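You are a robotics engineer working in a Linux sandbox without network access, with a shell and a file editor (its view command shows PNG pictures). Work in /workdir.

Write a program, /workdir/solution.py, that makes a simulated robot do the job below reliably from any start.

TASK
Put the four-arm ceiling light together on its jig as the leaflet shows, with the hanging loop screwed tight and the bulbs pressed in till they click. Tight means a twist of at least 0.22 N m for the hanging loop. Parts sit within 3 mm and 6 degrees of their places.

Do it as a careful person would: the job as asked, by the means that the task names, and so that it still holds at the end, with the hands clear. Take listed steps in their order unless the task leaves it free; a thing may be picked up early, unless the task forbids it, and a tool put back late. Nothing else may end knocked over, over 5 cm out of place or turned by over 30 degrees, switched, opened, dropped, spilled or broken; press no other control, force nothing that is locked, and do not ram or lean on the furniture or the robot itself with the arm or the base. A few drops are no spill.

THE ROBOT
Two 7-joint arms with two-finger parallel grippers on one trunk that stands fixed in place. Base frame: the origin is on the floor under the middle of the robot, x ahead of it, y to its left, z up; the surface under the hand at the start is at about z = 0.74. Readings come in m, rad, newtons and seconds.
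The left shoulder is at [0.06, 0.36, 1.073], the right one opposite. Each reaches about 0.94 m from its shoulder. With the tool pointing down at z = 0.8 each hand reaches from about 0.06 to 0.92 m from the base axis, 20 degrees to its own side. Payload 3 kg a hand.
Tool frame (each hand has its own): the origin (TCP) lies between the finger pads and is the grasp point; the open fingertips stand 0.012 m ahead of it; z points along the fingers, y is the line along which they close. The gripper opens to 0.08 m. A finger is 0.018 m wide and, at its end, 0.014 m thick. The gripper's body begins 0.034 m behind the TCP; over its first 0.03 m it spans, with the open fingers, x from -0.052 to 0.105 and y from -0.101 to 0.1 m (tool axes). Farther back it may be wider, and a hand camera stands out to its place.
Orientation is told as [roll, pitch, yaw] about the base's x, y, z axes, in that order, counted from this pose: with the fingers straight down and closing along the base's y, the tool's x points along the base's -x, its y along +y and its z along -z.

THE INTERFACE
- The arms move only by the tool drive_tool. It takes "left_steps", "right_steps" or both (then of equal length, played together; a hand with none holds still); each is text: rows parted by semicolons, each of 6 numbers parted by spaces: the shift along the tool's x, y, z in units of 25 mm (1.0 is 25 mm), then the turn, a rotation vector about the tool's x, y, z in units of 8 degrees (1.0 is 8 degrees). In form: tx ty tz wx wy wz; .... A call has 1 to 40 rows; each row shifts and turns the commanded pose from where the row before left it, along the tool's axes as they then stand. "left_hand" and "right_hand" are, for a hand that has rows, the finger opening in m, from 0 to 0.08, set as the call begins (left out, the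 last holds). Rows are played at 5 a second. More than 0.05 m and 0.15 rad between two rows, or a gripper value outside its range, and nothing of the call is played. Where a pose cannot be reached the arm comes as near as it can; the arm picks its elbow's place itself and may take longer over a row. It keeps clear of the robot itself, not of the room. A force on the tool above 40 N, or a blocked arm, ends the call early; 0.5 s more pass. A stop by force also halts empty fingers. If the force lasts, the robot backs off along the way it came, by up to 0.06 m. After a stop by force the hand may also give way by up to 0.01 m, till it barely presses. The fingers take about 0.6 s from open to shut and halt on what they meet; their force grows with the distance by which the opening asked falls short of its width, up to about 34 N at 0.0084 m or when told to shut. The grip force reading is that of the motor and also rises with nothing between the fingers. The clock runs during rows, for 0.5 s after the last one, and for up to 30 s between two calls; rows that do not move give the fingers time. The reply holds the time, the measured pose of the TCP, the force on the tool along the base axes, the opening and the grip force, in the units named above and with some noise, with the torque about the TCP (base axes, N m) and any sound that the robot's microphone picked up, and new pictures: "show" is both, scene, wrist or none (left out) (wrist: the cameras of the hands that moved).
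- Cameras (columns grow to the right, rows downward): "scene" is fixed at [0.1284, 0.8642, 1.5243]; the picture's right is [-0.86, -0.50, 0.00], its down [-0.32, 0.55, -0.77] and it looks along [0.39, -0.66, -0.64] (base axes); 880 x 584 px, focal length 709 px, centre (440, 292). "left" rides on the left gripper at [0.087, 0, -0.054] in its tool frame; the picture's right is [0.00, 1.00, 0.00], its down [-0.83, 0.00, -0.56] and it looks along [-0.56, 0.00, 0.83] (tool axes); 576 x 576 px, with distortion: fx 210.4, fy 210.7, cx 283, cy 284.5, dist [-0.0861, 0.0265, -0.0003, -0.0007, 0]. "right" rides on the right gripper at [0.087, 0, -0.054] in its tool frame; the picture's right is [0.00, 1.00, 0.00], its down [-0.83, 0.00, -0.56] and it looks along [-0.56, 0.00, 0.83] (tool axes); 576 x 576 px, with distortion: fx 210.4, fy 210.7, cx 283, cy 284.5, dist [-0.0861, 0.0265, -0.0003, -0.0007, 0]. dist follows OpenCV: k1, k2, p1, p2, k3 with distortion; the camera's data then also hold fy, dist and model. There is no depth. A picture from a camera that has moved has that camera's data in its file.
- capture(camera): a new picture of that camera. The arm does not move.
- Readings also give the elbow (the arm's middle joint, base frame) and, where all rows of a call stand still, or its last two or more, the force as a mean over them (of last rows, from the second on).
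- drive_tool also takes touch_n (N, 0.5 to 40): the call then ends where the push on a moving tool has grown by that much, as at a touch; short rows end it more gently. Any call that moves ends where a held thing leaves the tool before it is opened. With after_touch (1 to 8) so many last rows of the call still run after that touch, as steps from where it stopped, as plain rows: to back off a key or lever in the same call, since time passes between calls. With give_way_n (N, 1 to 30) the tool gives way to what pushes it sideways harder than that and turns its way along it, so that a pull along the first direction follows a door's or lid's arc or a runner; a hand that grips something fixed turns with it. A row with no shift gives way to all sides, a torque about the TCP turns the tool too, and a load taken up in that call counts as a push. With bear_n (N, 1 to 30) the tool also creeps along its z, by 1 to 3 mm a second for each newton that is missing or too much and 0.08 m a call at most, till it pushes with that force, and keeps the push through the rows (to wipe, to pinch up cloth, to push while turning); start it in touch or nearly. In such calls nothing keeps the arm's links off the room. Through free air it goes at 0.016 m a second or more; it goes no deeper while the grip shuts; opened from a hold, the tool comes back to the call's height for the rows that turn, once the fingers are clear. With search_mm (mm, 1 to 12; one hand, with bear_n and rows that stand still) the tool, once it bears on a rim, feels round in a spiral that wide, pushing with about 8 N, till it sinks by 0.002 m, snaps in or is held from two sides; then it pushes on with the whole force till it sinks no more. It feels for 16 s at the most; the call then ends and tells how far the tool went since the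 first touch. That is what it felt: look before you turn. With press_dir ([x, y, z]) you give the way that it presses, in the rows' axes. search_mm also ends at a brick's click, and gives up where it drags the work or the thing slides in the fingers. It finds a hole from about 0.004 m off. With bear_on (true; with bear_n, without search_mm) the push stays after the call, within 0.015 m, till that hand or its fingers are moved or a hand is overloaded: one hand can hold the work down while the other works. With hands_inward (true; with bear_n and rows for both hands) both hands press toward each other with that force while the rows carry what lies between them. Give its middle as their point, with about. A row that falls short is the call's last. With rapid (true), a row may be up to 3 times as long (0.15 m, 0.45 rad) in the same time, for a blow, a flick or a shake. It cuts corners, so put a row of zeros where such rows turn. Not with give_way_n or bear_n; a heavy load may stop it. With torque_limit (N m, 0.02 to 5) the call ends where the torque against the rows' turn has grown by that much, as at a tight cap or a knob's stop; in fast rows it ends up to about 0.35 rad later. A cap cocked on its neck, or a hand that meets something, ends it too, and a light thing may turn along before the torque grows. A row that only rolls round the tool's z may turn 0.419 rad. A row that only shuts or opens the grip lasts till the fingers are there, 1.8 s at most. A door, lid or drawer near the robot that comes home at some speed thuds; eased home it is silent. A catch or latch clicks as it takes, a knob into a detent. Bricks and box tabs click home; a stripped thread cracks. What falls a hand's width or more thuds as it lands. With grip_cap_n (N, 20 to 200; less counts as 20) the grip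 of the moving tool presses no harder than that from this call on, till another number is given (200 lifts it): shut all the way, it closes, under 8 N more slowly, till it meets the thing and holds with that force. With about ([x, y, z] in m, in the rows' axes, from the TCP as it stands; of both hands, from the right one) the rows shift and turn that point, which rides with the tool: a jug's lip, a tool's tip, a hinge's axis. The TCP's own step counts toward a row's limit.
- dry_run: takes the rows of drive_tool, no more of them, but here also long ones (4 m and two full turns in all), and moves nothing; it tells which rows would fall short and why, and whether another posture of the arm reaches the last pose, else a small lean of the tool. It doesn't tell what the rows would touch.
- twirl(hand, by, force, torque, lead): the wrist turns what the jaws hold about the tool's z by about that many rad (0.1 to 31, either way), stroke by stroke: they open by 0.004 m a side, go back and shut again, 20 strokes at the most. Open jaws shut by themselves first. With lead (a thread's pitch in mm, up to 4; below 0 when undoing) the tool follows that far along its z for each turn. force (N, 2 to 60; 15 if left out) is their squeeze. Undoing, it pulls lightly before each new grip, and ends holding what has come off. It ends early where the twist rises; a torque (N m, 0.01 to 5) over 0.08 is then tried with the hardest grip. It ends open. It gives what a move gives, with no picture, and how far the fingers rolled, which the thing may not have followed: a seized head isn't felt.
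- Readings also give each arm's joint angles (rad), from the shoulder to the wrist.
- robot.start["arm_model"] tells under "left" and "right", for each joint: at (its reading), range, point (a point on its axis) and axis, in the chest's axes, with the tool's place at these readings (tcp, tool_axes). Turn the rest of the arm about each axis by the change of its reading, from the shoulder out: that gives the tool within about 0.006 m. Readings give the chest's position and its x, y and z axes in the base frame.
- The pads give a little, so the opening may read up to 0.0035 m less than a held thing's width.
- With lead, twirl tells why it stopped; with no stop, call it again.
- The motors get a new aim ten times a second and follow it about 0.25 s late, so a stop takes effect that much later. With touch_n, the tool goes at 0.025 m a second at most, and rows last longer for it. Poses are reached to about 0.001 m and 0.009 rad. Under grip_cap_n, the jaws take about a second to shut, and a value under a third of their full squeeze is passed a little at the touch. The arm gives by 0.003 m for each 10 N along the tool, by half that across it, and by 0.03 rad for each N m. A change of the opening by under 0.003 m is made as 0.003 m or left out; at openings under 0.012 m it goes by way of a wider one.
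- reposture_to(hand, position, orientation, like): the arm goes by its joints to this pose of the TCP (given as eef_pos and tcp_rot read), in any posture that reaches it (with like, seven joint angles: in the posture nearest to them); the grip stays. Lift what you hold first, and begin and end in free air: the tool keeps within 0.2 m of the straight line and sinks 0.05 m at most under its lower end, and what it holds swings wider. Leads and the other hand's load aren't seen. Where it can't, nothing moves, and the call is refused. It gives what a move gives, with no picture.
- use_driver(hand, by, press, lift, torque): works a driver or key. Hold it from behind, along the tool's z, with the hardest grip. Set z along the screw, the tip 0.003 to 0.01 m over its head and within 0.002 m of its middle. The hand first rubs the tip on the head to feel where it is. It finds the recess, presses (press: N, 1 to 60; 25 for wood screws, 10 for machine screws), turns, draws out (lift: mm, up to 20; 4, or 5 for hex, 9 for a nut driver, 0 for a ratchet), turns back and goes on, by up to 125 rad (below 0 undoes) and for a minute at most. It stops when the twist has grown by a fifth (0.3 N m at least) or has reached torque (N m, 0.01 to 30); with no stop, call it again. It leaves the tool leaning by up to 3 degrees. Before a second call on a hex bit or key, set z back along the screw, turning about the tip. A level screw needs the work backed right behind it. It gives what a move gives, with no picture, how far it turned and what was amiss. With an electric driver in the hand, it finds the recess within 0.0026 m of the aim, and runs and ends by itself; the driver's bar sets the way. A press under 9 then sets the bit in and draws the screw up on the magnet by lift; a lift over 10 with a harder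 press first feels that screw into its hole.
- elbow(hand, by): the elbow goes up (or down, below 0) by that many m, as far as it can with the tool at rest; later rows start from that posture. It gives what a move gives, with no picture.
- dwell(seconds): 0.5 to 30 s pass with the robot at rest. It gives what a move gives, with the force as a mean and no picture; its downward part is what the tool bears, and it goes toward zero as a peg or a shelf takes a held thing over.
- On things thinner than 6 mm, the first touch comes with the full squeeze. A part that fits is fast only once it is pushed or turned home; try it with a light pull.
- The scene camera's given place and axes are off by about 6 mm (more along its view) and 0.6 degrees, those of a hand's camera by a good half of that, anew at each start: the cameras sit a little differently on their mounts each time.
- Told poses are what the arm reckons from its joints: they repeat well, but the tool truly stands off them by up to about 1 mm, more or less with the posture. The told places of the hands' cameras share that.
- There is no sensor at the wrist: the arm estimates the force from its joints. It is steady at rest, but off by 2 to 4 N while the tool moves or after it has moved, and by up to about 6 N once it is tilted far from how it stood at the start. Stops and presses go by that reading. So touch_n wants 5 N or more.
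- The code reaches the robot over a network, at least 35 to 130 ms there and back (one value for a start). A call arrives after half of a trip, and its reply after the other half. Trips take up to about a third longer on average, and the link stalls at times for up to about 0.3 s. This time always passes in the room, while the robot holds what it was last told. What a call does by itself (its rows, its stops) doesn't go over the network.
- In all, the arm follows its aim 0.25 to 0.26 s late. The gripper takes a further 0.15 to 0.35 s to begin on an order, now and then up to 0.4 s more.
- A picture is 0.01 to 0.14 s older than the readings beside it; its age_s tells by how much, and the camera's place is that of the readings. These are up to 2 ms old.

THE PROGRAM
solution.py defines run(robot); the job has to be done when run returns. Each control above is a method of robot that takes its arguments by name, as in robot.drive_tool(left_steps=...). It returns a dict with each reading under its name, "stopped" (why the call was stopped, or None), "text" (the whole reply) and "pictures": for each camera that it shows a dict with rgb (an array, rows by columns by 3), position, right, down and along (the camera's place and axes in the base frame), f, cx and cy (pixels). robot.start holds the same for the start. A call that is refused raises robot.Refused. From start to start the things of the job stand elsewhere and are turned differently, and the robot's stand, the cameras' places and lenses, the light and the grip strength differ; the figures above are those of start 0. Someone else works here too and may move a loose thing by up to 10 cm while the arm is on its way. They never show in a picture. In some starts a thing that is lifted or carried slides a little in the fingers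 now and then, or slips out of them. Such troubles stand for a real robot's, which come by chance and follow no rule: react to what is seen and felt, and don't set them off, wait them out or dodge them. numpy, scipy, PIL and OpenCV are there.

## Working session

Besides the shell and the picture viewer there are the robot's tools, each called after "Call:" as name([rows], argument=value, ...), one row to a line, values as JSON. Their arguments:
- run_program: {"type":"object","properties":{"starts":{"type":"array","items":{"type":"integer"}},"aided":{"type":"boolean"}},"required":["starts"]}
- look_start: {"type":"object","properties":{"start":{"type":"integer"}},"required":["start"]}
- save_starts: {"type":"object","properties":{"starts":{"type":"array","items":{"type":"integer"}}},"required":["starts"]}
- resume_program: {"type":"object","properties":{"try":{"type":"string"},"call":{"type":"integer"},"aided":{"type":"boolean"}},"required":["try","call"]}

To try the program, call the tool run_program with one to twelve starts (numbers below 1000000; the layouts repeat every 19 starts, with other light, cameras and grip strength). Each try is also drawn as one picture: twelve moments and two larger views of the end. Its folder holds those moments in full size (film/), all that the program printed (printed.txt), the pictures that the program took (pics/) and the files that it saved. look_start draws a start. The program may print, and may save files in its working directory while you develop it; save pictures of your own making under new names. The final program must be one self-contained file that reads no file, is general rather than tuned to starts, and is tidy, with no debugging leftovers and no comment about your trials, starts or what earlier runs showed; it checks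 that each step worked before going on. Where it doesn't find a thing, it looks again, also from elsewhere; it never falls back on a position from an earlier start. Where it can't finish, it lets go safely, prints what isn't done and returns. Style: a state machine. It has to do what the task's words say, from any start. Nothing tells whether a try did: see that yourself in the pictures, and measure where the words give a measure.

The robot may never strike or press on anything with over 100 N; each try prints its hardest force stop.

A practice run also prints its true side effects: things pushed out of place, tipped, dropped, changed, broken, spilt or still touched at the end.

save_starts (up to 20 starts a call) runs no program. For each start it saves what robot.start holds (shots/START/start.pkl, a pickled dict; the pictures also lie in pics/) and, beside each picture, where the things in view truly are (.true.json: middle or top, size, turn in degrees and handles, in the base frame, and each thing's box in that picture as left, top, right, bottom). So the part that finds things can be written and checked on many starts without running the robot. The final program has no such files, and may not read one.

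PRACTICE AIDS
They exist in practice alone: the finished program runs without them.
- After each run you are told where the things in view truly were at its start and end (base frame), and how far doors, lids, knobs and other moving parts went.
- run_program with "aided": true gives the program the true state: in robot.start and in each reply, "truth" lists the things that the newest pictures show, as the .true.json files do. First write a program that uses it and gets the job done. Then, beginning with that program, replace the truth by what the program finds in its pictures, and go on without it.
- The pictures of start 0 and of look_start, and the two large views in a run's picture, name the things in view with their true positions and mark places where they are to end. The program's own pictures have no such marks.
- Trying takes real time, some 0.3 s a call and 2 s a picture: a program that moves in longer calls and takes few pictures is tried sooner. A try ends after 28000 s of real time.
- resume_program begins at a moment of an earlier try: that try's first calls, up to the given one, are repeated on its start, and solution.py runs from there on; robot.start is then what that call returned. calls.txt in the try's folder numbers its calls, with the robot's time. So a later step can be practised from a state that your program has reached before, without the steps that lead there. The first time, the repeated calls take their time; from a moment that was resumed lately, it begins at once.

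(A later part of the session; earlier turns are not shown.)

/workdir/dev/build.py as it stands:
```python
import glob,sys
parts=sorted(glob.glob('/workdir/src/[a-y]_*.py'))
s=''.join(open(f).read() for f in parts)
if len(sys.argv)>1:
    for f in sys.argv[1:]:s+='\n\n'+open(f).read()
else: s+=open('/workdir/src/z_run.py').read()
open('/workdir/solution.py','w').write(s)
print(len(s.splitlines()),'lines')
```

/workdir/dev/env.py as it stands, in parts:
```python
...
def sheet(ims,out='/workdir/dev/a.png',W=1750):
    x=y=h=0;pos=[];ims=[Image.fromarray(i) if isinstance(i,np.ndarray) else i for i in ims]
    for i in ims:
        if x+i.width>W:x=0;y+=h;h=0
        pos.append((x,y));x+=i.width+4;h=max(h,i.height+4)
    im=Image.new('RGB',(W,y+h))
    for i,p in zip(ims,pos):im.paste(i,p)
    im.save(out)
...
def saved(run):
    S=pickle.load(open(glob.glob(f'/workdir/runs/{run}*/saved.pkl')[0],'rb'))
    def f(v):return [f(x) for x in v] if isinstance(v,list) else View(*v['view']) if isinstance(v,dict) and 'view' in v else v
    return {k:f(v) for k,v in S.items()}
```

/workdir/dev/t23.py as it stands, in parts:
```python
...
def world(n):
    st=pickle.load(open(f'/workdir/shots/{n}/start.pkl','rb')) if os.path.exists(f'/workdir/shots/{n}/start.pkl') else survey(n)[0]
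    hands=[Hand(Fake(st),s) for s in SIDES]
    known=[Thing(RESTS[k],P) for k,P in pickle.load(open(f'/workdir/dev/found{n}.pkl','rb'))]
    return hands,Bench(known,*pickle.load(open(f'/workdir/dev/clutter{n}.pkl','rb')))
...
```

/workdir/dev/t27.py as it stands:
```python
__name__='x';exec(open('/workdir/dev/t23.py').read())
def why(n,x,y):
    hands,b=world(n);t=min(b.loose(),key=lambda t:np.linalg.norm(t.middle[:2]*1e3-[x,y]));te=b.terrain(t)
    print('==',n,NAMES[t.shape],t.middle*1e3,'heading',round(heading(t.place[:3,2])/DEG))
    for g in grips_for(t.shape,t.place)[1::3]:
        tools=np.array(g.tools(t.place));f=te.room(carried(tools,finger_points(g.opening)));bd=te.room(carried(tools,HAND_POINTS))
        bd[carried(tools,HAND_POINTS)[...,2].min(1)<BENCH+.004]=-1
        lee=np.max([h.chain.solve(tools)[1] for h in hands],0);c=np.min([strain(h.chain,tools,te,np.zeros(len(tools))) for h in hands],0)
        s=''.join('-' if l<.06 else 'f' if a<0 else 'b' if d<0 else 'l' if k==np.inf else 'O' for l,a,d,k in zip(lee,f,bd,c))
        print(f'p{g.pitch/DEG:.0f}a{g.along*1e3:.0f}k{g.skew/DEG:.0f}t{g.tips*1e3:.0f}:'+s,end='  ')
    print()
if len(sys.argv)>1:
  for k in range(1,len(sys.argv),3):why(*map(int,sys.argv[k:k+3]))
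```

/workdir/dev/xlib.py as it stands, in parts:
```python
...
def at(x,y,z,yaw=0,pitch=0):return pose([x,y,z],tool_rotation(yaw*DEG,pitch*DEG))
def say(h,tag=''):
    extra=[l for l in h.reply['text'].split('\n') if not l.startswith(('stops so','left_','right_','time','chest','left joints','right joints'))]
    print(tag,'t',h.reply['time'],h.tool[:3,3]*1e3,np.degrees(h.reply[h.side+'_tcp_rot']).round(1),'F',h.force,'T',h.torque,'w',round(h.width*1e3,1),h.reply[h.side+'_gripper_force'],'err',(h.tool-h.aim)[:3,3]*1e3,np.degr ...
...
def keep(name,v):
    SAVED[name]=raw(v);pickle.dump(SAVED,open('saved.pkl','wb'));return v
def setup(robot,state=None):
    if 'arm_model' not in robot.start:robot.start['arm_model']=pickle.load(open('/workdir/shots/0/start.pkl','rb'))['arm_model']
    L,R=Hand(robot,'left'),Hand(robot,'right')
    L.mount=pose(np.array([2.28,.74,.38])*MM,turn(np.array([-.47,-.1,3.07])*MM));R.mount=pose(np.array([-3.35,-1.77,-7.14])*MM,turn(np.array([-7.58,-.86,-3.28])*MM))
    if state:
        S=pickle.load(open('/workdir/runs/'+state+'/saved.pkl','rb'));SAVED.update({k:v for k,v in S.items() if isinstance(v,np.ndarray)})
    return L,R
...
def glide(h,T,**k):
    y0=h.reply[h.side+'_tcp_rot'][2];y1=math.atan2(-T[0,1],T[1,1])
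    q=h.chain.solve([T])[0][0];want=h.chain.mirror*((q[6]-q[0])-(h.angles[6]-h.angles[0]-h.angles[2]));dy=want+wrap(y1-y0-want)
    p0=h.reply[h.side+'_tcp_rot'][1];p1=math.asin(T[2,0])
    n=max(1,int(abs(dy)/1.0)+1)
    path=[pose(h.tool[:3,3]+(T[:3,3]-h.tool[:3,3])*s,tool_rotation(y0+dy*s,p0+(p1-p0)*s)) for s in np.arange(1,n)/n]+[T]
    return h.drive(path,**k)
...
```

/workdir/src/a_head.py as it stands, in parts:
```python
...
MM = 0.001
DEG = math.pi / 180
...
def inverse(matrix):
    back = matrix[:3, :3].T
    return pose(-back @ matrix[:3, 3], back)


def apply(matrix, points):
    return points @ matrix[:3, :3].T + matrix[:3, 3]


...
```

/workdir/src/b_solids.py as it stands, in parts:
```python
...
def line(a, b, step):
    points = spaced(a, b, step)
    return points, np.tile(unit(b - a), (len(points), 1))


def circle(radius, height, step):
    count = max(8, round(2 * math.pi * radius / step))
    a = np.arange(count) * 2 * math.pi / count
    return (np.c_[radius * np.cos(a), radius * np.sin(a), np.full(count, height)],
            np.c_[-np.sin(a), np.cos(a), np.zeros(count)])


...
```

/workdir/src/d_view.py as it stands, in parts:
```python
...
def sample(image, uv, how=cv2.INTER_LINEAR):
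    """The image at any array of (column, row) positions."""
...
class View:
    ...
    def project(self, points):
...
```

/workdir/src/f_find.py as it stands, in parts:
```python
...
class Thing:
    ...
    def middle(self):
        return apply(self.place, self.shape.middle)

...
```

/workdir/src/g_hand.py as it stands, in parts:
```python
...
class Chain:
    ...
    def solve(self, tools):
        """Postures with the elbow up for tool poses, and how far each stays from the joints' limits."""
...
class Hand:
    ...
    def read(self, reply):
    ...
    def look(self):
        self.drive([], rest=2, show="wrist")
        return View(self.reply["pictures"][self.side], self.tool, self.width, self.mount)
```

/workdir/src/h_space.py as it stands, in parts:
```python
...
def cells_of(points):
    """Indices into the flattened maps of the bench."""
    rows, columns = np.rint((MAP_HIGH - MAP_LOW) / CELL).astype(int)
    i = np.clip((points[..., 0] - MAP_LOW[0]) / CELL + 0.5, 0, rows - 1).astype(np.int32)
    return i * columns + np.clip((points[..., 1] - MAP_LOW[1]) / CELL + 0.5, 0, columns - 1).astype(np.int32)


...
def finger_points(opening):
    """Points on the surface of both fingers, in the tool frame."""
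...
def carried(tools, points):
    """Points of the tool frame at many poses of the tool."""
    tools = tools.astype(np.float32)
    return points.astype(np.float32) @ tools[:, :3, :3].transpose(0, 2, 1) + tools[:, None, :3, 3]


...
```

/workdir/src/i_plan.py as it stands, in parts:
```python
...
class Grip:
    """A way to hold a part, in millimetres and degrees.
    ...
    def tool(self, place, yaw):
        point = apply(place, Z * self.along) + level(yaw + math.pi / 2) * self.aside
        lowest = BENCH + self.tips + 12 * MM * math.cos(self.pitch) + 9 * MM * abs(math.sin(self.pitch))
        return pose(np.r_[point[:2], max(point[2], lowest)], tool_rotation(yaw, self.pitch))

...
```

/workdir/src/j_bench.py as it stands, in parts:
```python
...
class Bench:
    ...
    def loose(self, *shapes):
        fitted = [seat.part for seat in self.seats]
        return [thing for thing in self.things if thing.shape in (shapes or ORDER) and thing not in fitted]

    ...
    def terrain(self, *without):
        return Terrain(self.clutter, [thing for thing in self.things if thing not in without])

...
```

```bash
cd /workdir; cat > dev/t28.py <<'E'
__name__='x';sys_argv=__import__('sys').argv;sys_argv[1:]=[];exec(open('/workdir/dev/t27.py').read())
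def hit(n,x,y,g,yaws):
    hands,b=world(n);t=min(b.loose(),key=lambda t:np.linalg.norm(t.middle[:2]*1e3-[x,y]));te=b.terrain(t)
    for yaw in yaws:
        T=g.tool(t.place,yaw*DEG);P=carried(T[None],HAND_POINTS)[0];d=te.top.ravel()[cells_of(P)]-P[:,2];k=d>0
        print(n,yaw,'lee',[round(float(h.chain.solve([T])[1][0]),2) for h in hands],hands[1].chain.solve([T])[0][0],'hits',k.sum(),*((HAND_POINTS[k].min(0)*1e3,HAND_POINTS[k].max(0)*1e3,'world',P[k].min(0)*1e3,P[k].max(0)*1e3,round(float(d.max())*1e3)) if k.any() else ()))
hit(13,934,-246,Grip(17,57.4,35,3.5,0,0),(165,180,187,195,205))
hit(13,934,-246,Grip(17,57.4,40,3.5,0,0),(165,180,187,195,205))
hit(2,912,-165,Grip(29,58,35,3.5,0,0),(180,192,205))
hit(12,741,5,Grip(0,4.5,0,3.5,0,0,aside=26.5,tips=8.5),(150,165,180,195,330,345,0,15))
hit(14,683,128,Grip(31.7,32,0,3.5,0,0,tips=1),(102,137,282,317))
hit(14,683,128,Grip(31.7,32,20,3.5,0,0,tips=1),(102,137))
hit(14,683,128,Grip(31.7,32,-20,3.5,0,0,tips=1),(282,317))
E
python dev/t28.py
```

```text
13 165 lee [-1.0, -1.0] [ 0.15  1.58  0.    0.46 -0.43  0.57 -2.43] hits 89 [ -32. -102. -100.] [ 32.   -86.31 -34.  ] world [ 875.39 -144.05  766.5 ] [ 937.28 -125.5   857.27] 195
13 180 lee [-1.0, 0.06] [ 0.13  1.54  0.    0.56 -0.18  0.44 -2.87] hits 56 [ -32. -102. -100.] [  32. -102.  -34.] world [ 879.65 -143.65  766.5 ] [ 918.97 -143.65  857.27] 139
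13 187 lee [-1.0, 0.09] [ 0.13  1.52  0.    0.59 -0.01  0.41 -3.12] hits 5 [ -24.   -102.    -41.33] [ 24. 102. -34.] world [ 903.17 -352.18  771.09] [ 919.39 -144.91  804.62] 75
13 195 lee [-1.0, 0.06] [ 0.13  1.54  0.    0.56  0.18  0.44 -3.41] hits 7 [-32.    86.31 -48.67] [-16. 102. -34.] world [ 905.87 -358.19  766.5 ] [ 928.68 -339.16  778.51] 13
13 205 lee [-1.0, -1.0] [ 0.12  1.59  0.    0.46  0.36  0.54 -3.72] hits 2 [-32.    78.46 -48.67] [-32.    94.15 -41.33] world [ 917.88 -352.08  772.5 ] [ 928.33 -339.64  778.51] 7
13 165 lee [-1.0, 0.04] [ 0.14  1.55  0.    0.54 -0.59  0.47 -2.29] hits 97 [ -32. -102. -100.] [ 32.   -86.31 -34.  ] world [ 872.38 -144.18  762.48] [ 937.25 -124.15  854.17] 188
13 180 lee [-1.0, 0.17] [ 0.12  1.49  0.    0.7  -0.29  0.27 -2.77] hits 55 [ -32. -102. -100.] [ 32. 102. -34.] world [ 879.4  -347.65  762.48] [ 918.05 -143.65  854.17] 143
13 187 lee [-1.0, 0.14] [ 0.13  1.48  0.    0.72 -0.02  0.24 -3.12] hits 5 [ -24.   -102.    -41.33] [ 24. 102. -34.] world [ 905.31 -351.8   767.62] [ 917.91 -144.84  798.47] 82
13 195 lee [-1.0, 0.13] [ 0.14  1.49  0.    0.7   0.3   0.27 -3.52] hits 8 [-32.    86.31 -48.67] [-16. 102. -34.] world [ 904.25 -358.62  762.48] [ 927.23 -339.43  773.71] 19
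13 205 lee [-1.0, -0.24] [ 0.13  1.51  0.    0.62  0.54  0.38 -3.88] hits 4 [-32.    78.46 -56.  ] [-32.    94.15 -41.33] world [ 912.1  -352.57  768.09] [ 927.27 -340.34  779.33] 13
2 180 lee [-1.0, 0.23] [ 0.22  1.44  0.    0.73 -0.34  0.39 -2.64] hits 62 [ -32.   -102.    -85.33] [ 32.   -94.15 -34.  ] world [861.9  -70.77 766.49] [918.54 -62.92 845.25] 114
2 192 lee [-1.0, 0.23] [ 0.22  1.43  0.    0.78 -0.03  0.33 -3.1 ] hits 27 [  -8.   -102.    -63.33] [ 32.   -94.15 -34.  ] world [865.13 -76.88 780.25] [898.81 -63.76 827.23] 66
2 205 lee [-1.0, 0.03] [ 0.23  1.44  0.    0.74  0.33  0.38 -3.62] hits 3 [  24. -102.  -34.] [ 32.   -94.15 -34.  ] world [868.86 -76.75 798.61] [878.12 -69.64 803.2 ] 18
12 150 lee [0.5, 0.66] [ 0.47  1.07  0.    1.21  0.    0.87 -2.14] hits 29 [-32.  -24.  -84.4] [117.    54.92 -34.  ] world [672.98 -76.56 794.5 ] [841.48 -22.45 844.9 ] 29
12 165 lee [0.49, 0.64] [ 0.47  1.09  0.    1.17  0.    0.88 -2.41] hits 100 [  91.33  -24.   -100.  ] [117.  24. -42.] world [824.12 -74.17 802.5 ] [853.77 -21.16 860.5 ] 48
12 180 lee [0.42, 0.62] [ 0.46  1.11  0.    1.13  0.    0.91 -2.68] hits 146 [  83.5  -24.  -100. ] [117.  24. -42.] world [824.9  -45.61 802.5 ] [858.4    2.39 860.5 ] 67
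12 195 lee [0.35, 0.57] [ 0.46  1.14  0.    1.07  0.    0.93 -2.95] hits 155 [  75.67  -24.   -100.  ] [117.  24. -42.] world [827.56 -24.31 802.5 ] [867.49  32.76 860.5 ] 86
12 330 lee [0.54, 0.18] [0.51 1.35 0.   0.68 0.   1.12 1.03] hits 12 [-32.   -94.15 -56.  ] [ 32. 102. -34.] world [679.86 -37.7  794.5 ] [833.37 100.17 816.5 ] 27
12 345 lee [0.61, 0.27] [0.52 1.3  0.   0.77 0.   1.07 0.78] hits 0
12 0 lee [0.64, 0.36] [0.52 1.25 0.   0.86 0.   1.03 0.52] hits 0
12 15 lee [0.66, 0.44] [0.52 1.21 0.   0.94 0.   0.99 0.26] hits 10 [  91.33  -24.   -100.  ] [ 91.5 -24.  -42. ] world [652.38 -16.38 802.5 ] [652.54 -16.33 860.5 ] 91
14 102 lee [-0.05, 0.17] [ 0.67  1.36  0.    0.67 -0.    1.11 -1.11] hits 15 [-54.    -4.29 -60.71] [107.  24. -42.] world [665.79  25.79 795.  ] [687.8  189.16 813.71] 17
14 137 lee [0.1, 0.17] [ 0.67  1.36  0.    0.67 -0.    1.11 -1.72] hits 20 [-46.67 -30.   -60.71] [ 32. 102. -34.] world [629.2   44.48 787.  ] [678.26 189.21 813.71] 16
14 282 lee [0.5, 0.04] [ 0.67  1.36  0.    0.68 -0.    1.11  2.03] hits 2 [ 49.   0. -61.] [ 57.5   8.  -61. ] world [669.25 185.04 814.  ] [678.84 191.69 814.  ] 1
14 317 lee [0.5, 0.18] [ 0.67  1.36  0.    0.68 -0.    1.11  1.42] hits 13 [ -32. -102.  -61.] [ 40.5  24.  -34. ] world [629.2   44.48 787.  ] [667.95 180.62 814.  ] 12
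14 102 lee [0.36, -1.0] [ 0.75  1.6   0.    0.4  -0.29  1.51 -0.99] hits 18 [-46.67  -7.85 -70.67] [-32.     7.85 -41.33] world [663.3  178.69 781.68] [679.17 194.28 810.81] 31
14 137 lee [-0.03, 0.27] [ 0.74  1.32  0.    0.77 -0.4   1.06 -1.45] hits 10 [-32.   -31.38 -52.86] [ 32.    86.31 -34.  ] world [635.83  59.75 776.36] [677.61 190.26 798.25] 38
14 282 lee [0.36, -1.0] [ 0.75  1.6   0.    0.4  -0.29  1.51  2.15] hits 11 [ 32.    -7.85 -70.67] [ 32.     8.   -41.33] world [663.3  178.69 783.25] [679.17 190.13 810.81] 31
14 317 lee [0.08, 0.28] [ 0.74  1.32  0.    0.78 -0.4   1.06  1.69] hits 8 [-32.   -86.31 -48.67] [ 32.    31.38 -34.  ] world [635.83  59.75 776.36] [677.61 190.26 798.25] 38
```

View /workdir/shots/13/pics/000_scene.png

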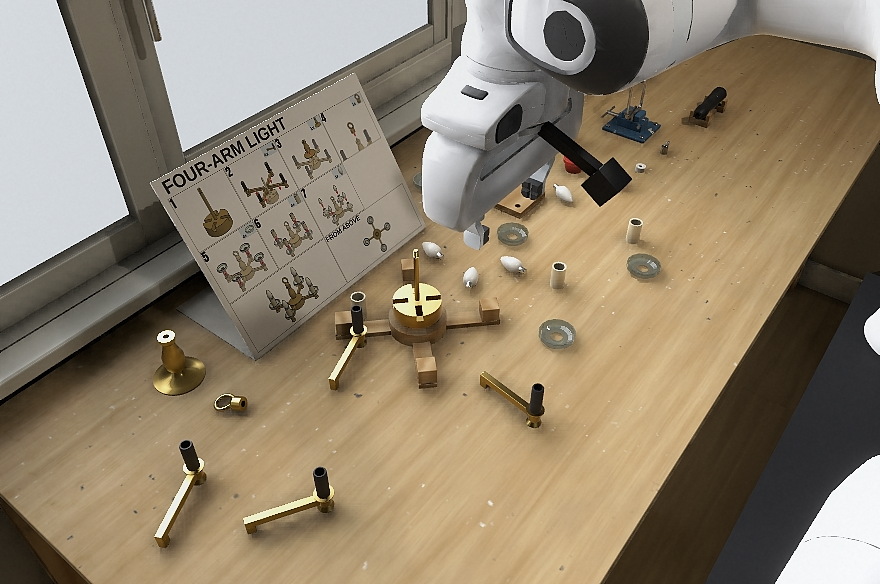

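```bash
cd /workdir; cat > dev/x11.py <<'E'
def run(robot):
    L,R=setup(robot)
    glide(R,at(.5,-.25,1.09,0,0));glide(R,at(.5,-.14,1.06,90,-40));say(R)
    for k,yaw in enumerate((0,90,-90)):
        glide(L,at(.5,.08 if yaw==0 else .08,1.0,yaw,0));say(L)
        keep(f'v{k}',R.look());keep(f'T{k}',L.tool)
E
python dev/build.py dev/xlib.py dev/x11.py
```

```text
1438 lines
```

Call:
run_program(starts=[0], aided=true)

```text
start 0: the program ran to its end; ended at 22 s after 8 calls; force stops 0; side effects: none; picture: runs/023_start0/film.png
truly, at the start (base frame, m): light arm middle [0.47, 0.332, 0.777], turned -15.0 degrees; glass dish middle [0.458, -0.032, 0.747], turned 61.0 degrees; candle tube middle [0.472, 0.18, 0.76], turned -149.0 degrees; light arm middle [0.613, 0.561, 0.777], turned -141.0 degrees; glass dish middle [0.56, -0.206, 0.747], turned -89.0 degrees; candle tube middle [0.575, -0.275, 0.76], turned -53.0 degrees; light arm middle [0.789, 0.341, 0.777], turned -109.0 degrees; glass dish middle [0.615, -0.04, 0.747], turned 99.0 degrees; candle tube middle [0.565, 0.112, 0.76], turned 23.0 degrees; light arm middle [0.586, 0.22, 0.777], turned 39.0 degrees; glass dish middle [0.773, -0.092, 0.747], turned -81.0 degrees; candle tube middle [0.553, -0.374, 0.76], turned 140.0 degrees; brass column middle [0.695, 0.382, 0.783], turned 11.0 degrees; candle bulb middle [0.731, -0.009, 0.752], turned 118.0 degrees; candle bulb middle [0.718, -0.186, 0.752], turned 100.0 degrees; candle bulb middle [0.883, -0.138, 0.752], turned -10.0 degrees
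truly, at the end (base frame, m): light arm middle [0.47, 0.332, 0.777], turned -15.0 degrees; glass dish middle [0.458, -0.032, 0.747], turned 61.0 degrees; candle tube middle [0.472, 0.18, 0.76], turned -149.0 degrees; light arm middle [0.613, 0.561, 0.777], turned -141.0 degrees; glass dish middle [0.56, -0.206, 0.747], turned -89.0 degrees; candle tube middle [0.575, -0.275, 0.76], turned -53.0 degrees; light arm middle [0.789, 0.341, 0.777], turned -109.0 degrees; glass dish middle [0.615, -0.04, 0.747], turned 99.0 degrees; candle tube middle [0.565, 0.112, 0.76], turned 23.0 degrees; light arm middle [0.586, 0.22, 0.777], turned 39.0 degrees; glass dish middle [0.773, -0.092, 0.747], turned -81.0 degrees; candle tube middle [0.553, -0.374, 0.76], turned 140.0 degrees; brass column middle [0.695, 0.382, 0.783], turned 11.0 degrees; candle bulb middle [0.731, -0.009, 0.752], turned 118.0 degrees; candle bulb middle [0.718, -0.186, 0.752], turned 100.0 degrees; candle bulb middle [0.883, -0.138, 0.752], turned -10.0 degrees
 t 5.0 [ 499.3 -140.  1060.3] [ -0.2 -40.2  90.2] F [-1.1 -0.3  1.3] T [ 0.21 -0.26 -0.12] w 79.9 0.0 err [-0.7  0.   0.3] [ 0.22 -0.13  0.07] 
 t 7.0 [499.9  79.9 999.9] [0.2 0.  0.1] F [0.9 0.3 0.8] T [-0.04  0.36  0.01] w 79.9 0.0 err [-0.1 -0.1 -0.1] [0.17 0.   0.11] 
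 t 14.0 [ 499.9   79.5 1000.2] [ 0.   0.1 90.1] F [ 0.1 -0.8 -0.1] T [0.07 0.19 0.12] w 79.9 0.1 err [-0.1 -0.5  0.2] [-0.11 -0.    0.07] 
 t 21.3 [ 499.4   79.1 1000.2] [  0.    0.2 -90.1] F [ 1.8 -0.6 -0.6] T [ 0.18  0.29 -0.2 ] w 79.9 0.1 err [-0.6 -0.9  0.2] [ 0.17 -0.   -0.13]
```

```bash
cd /workdir; cat > dev/t29.py <<'E'
exec(open('/workdir/dev/env.py').read())
S=saved('023');ims=[]
for k in range(3):
    v,T=S[f'v{k}'],S[f'T{k}']
    uv=v.project(apply(T,HAND_POINTS.astype(float)));uf=v.project(apply(T,finger_points(.08).astype(float)))
    lo=np.minimum(uv.min(0),uf.min(0))-15;hi=np.maximum(uv.max(0),uf.max(0))+15;z=570/max(hi-lo)
    im=cv2.warpAffine(v.rgb,np.array([[z,0,-lo[0]*z],[0,z,-lo[1]*z]]),(570,570),flags=cv2.INTER_CUBIC)
    ims.append(im[::-1,::-1].copy())
    for u in (np.vstack([uv,uf])-lo)*z:cv2.circle(im,tuple(np.round(u).astype(int)),1,(0,255,255),-1)
    ims.append(im[::-1,::-1].copy())
sheet(ims[::2]+ims[1::2])
E
python dev/t29.py
```

```text
(no output)
```

View /workdir/dev/a.png

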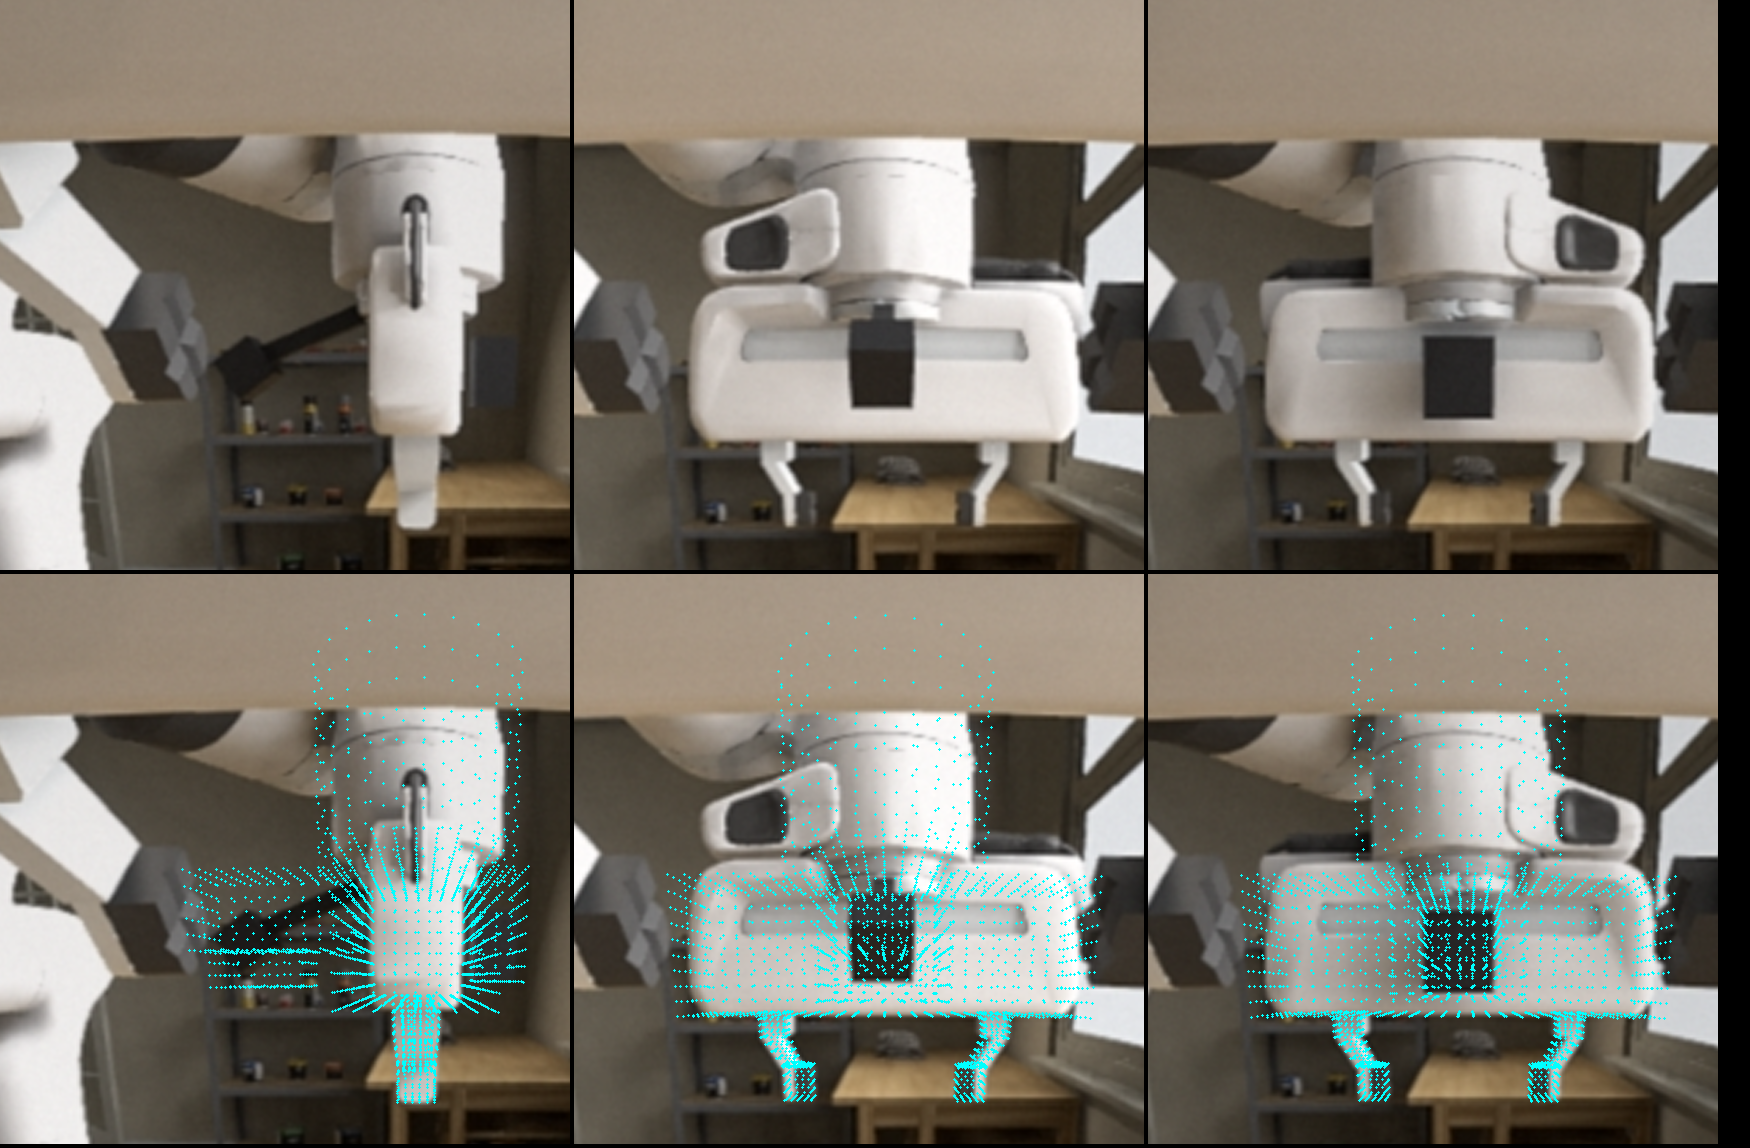

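```bash
cd /workdir; cat > dev/t30.py <<'E'
exec(open('/workdir/dev/env.py').read())
S=saved('023');ims=[]
def rect(k,axis,c,lo,hi):
    v,T=S[f'v{k}'],S[f'T{k}'];z=2.4
    a=np.arange(lo,hi,1/z);zz=np.arange(-170,20,1/z);A,ZZ=np.meshgrid(a,zz)
    P=np.stack([A,np.full_like(A,c),ZZ] if axis==0 else [np.full_like(A,c),A,ZZ],-1)*MM
    im=sample(v.rgb,v.project(apply(T,P)),cv2.INTER_CUBIC);im=Image.fromarray(im);d=ImageDraw.Draw(im)
    for t in range(-160,140,20):
        if lo<=t<hi:d.line([((t-lo)*z,0),((t-lo)*z,1000)],fill=(0,200,255));d.text(((t-lo)*z+2,0),str(t),fill=(255,255,0))
        d.line([(0,(t+170)*z),(1000,(t+170)*z)],fill=(0,200,255));d.text((0,(t+170)*z),str(t),fill=(255,255,0))
    d.text((200,440),f'view {k} plane {"yx"[axis]}={c}  eye {apply(inverse(T),v.eye)*1e3}');ims.append(im)
rect(0,0,0,-100,130);rect(0,0,-90,-100,130);rect(0,0,-15,-100,130);rect(1,1,0,-118,118);rect(1,1,87,-118,118);rect(2,1,-45,-118,118)
sheet(ims)
E
python dev/t30.py
```

```text
(no output)
```

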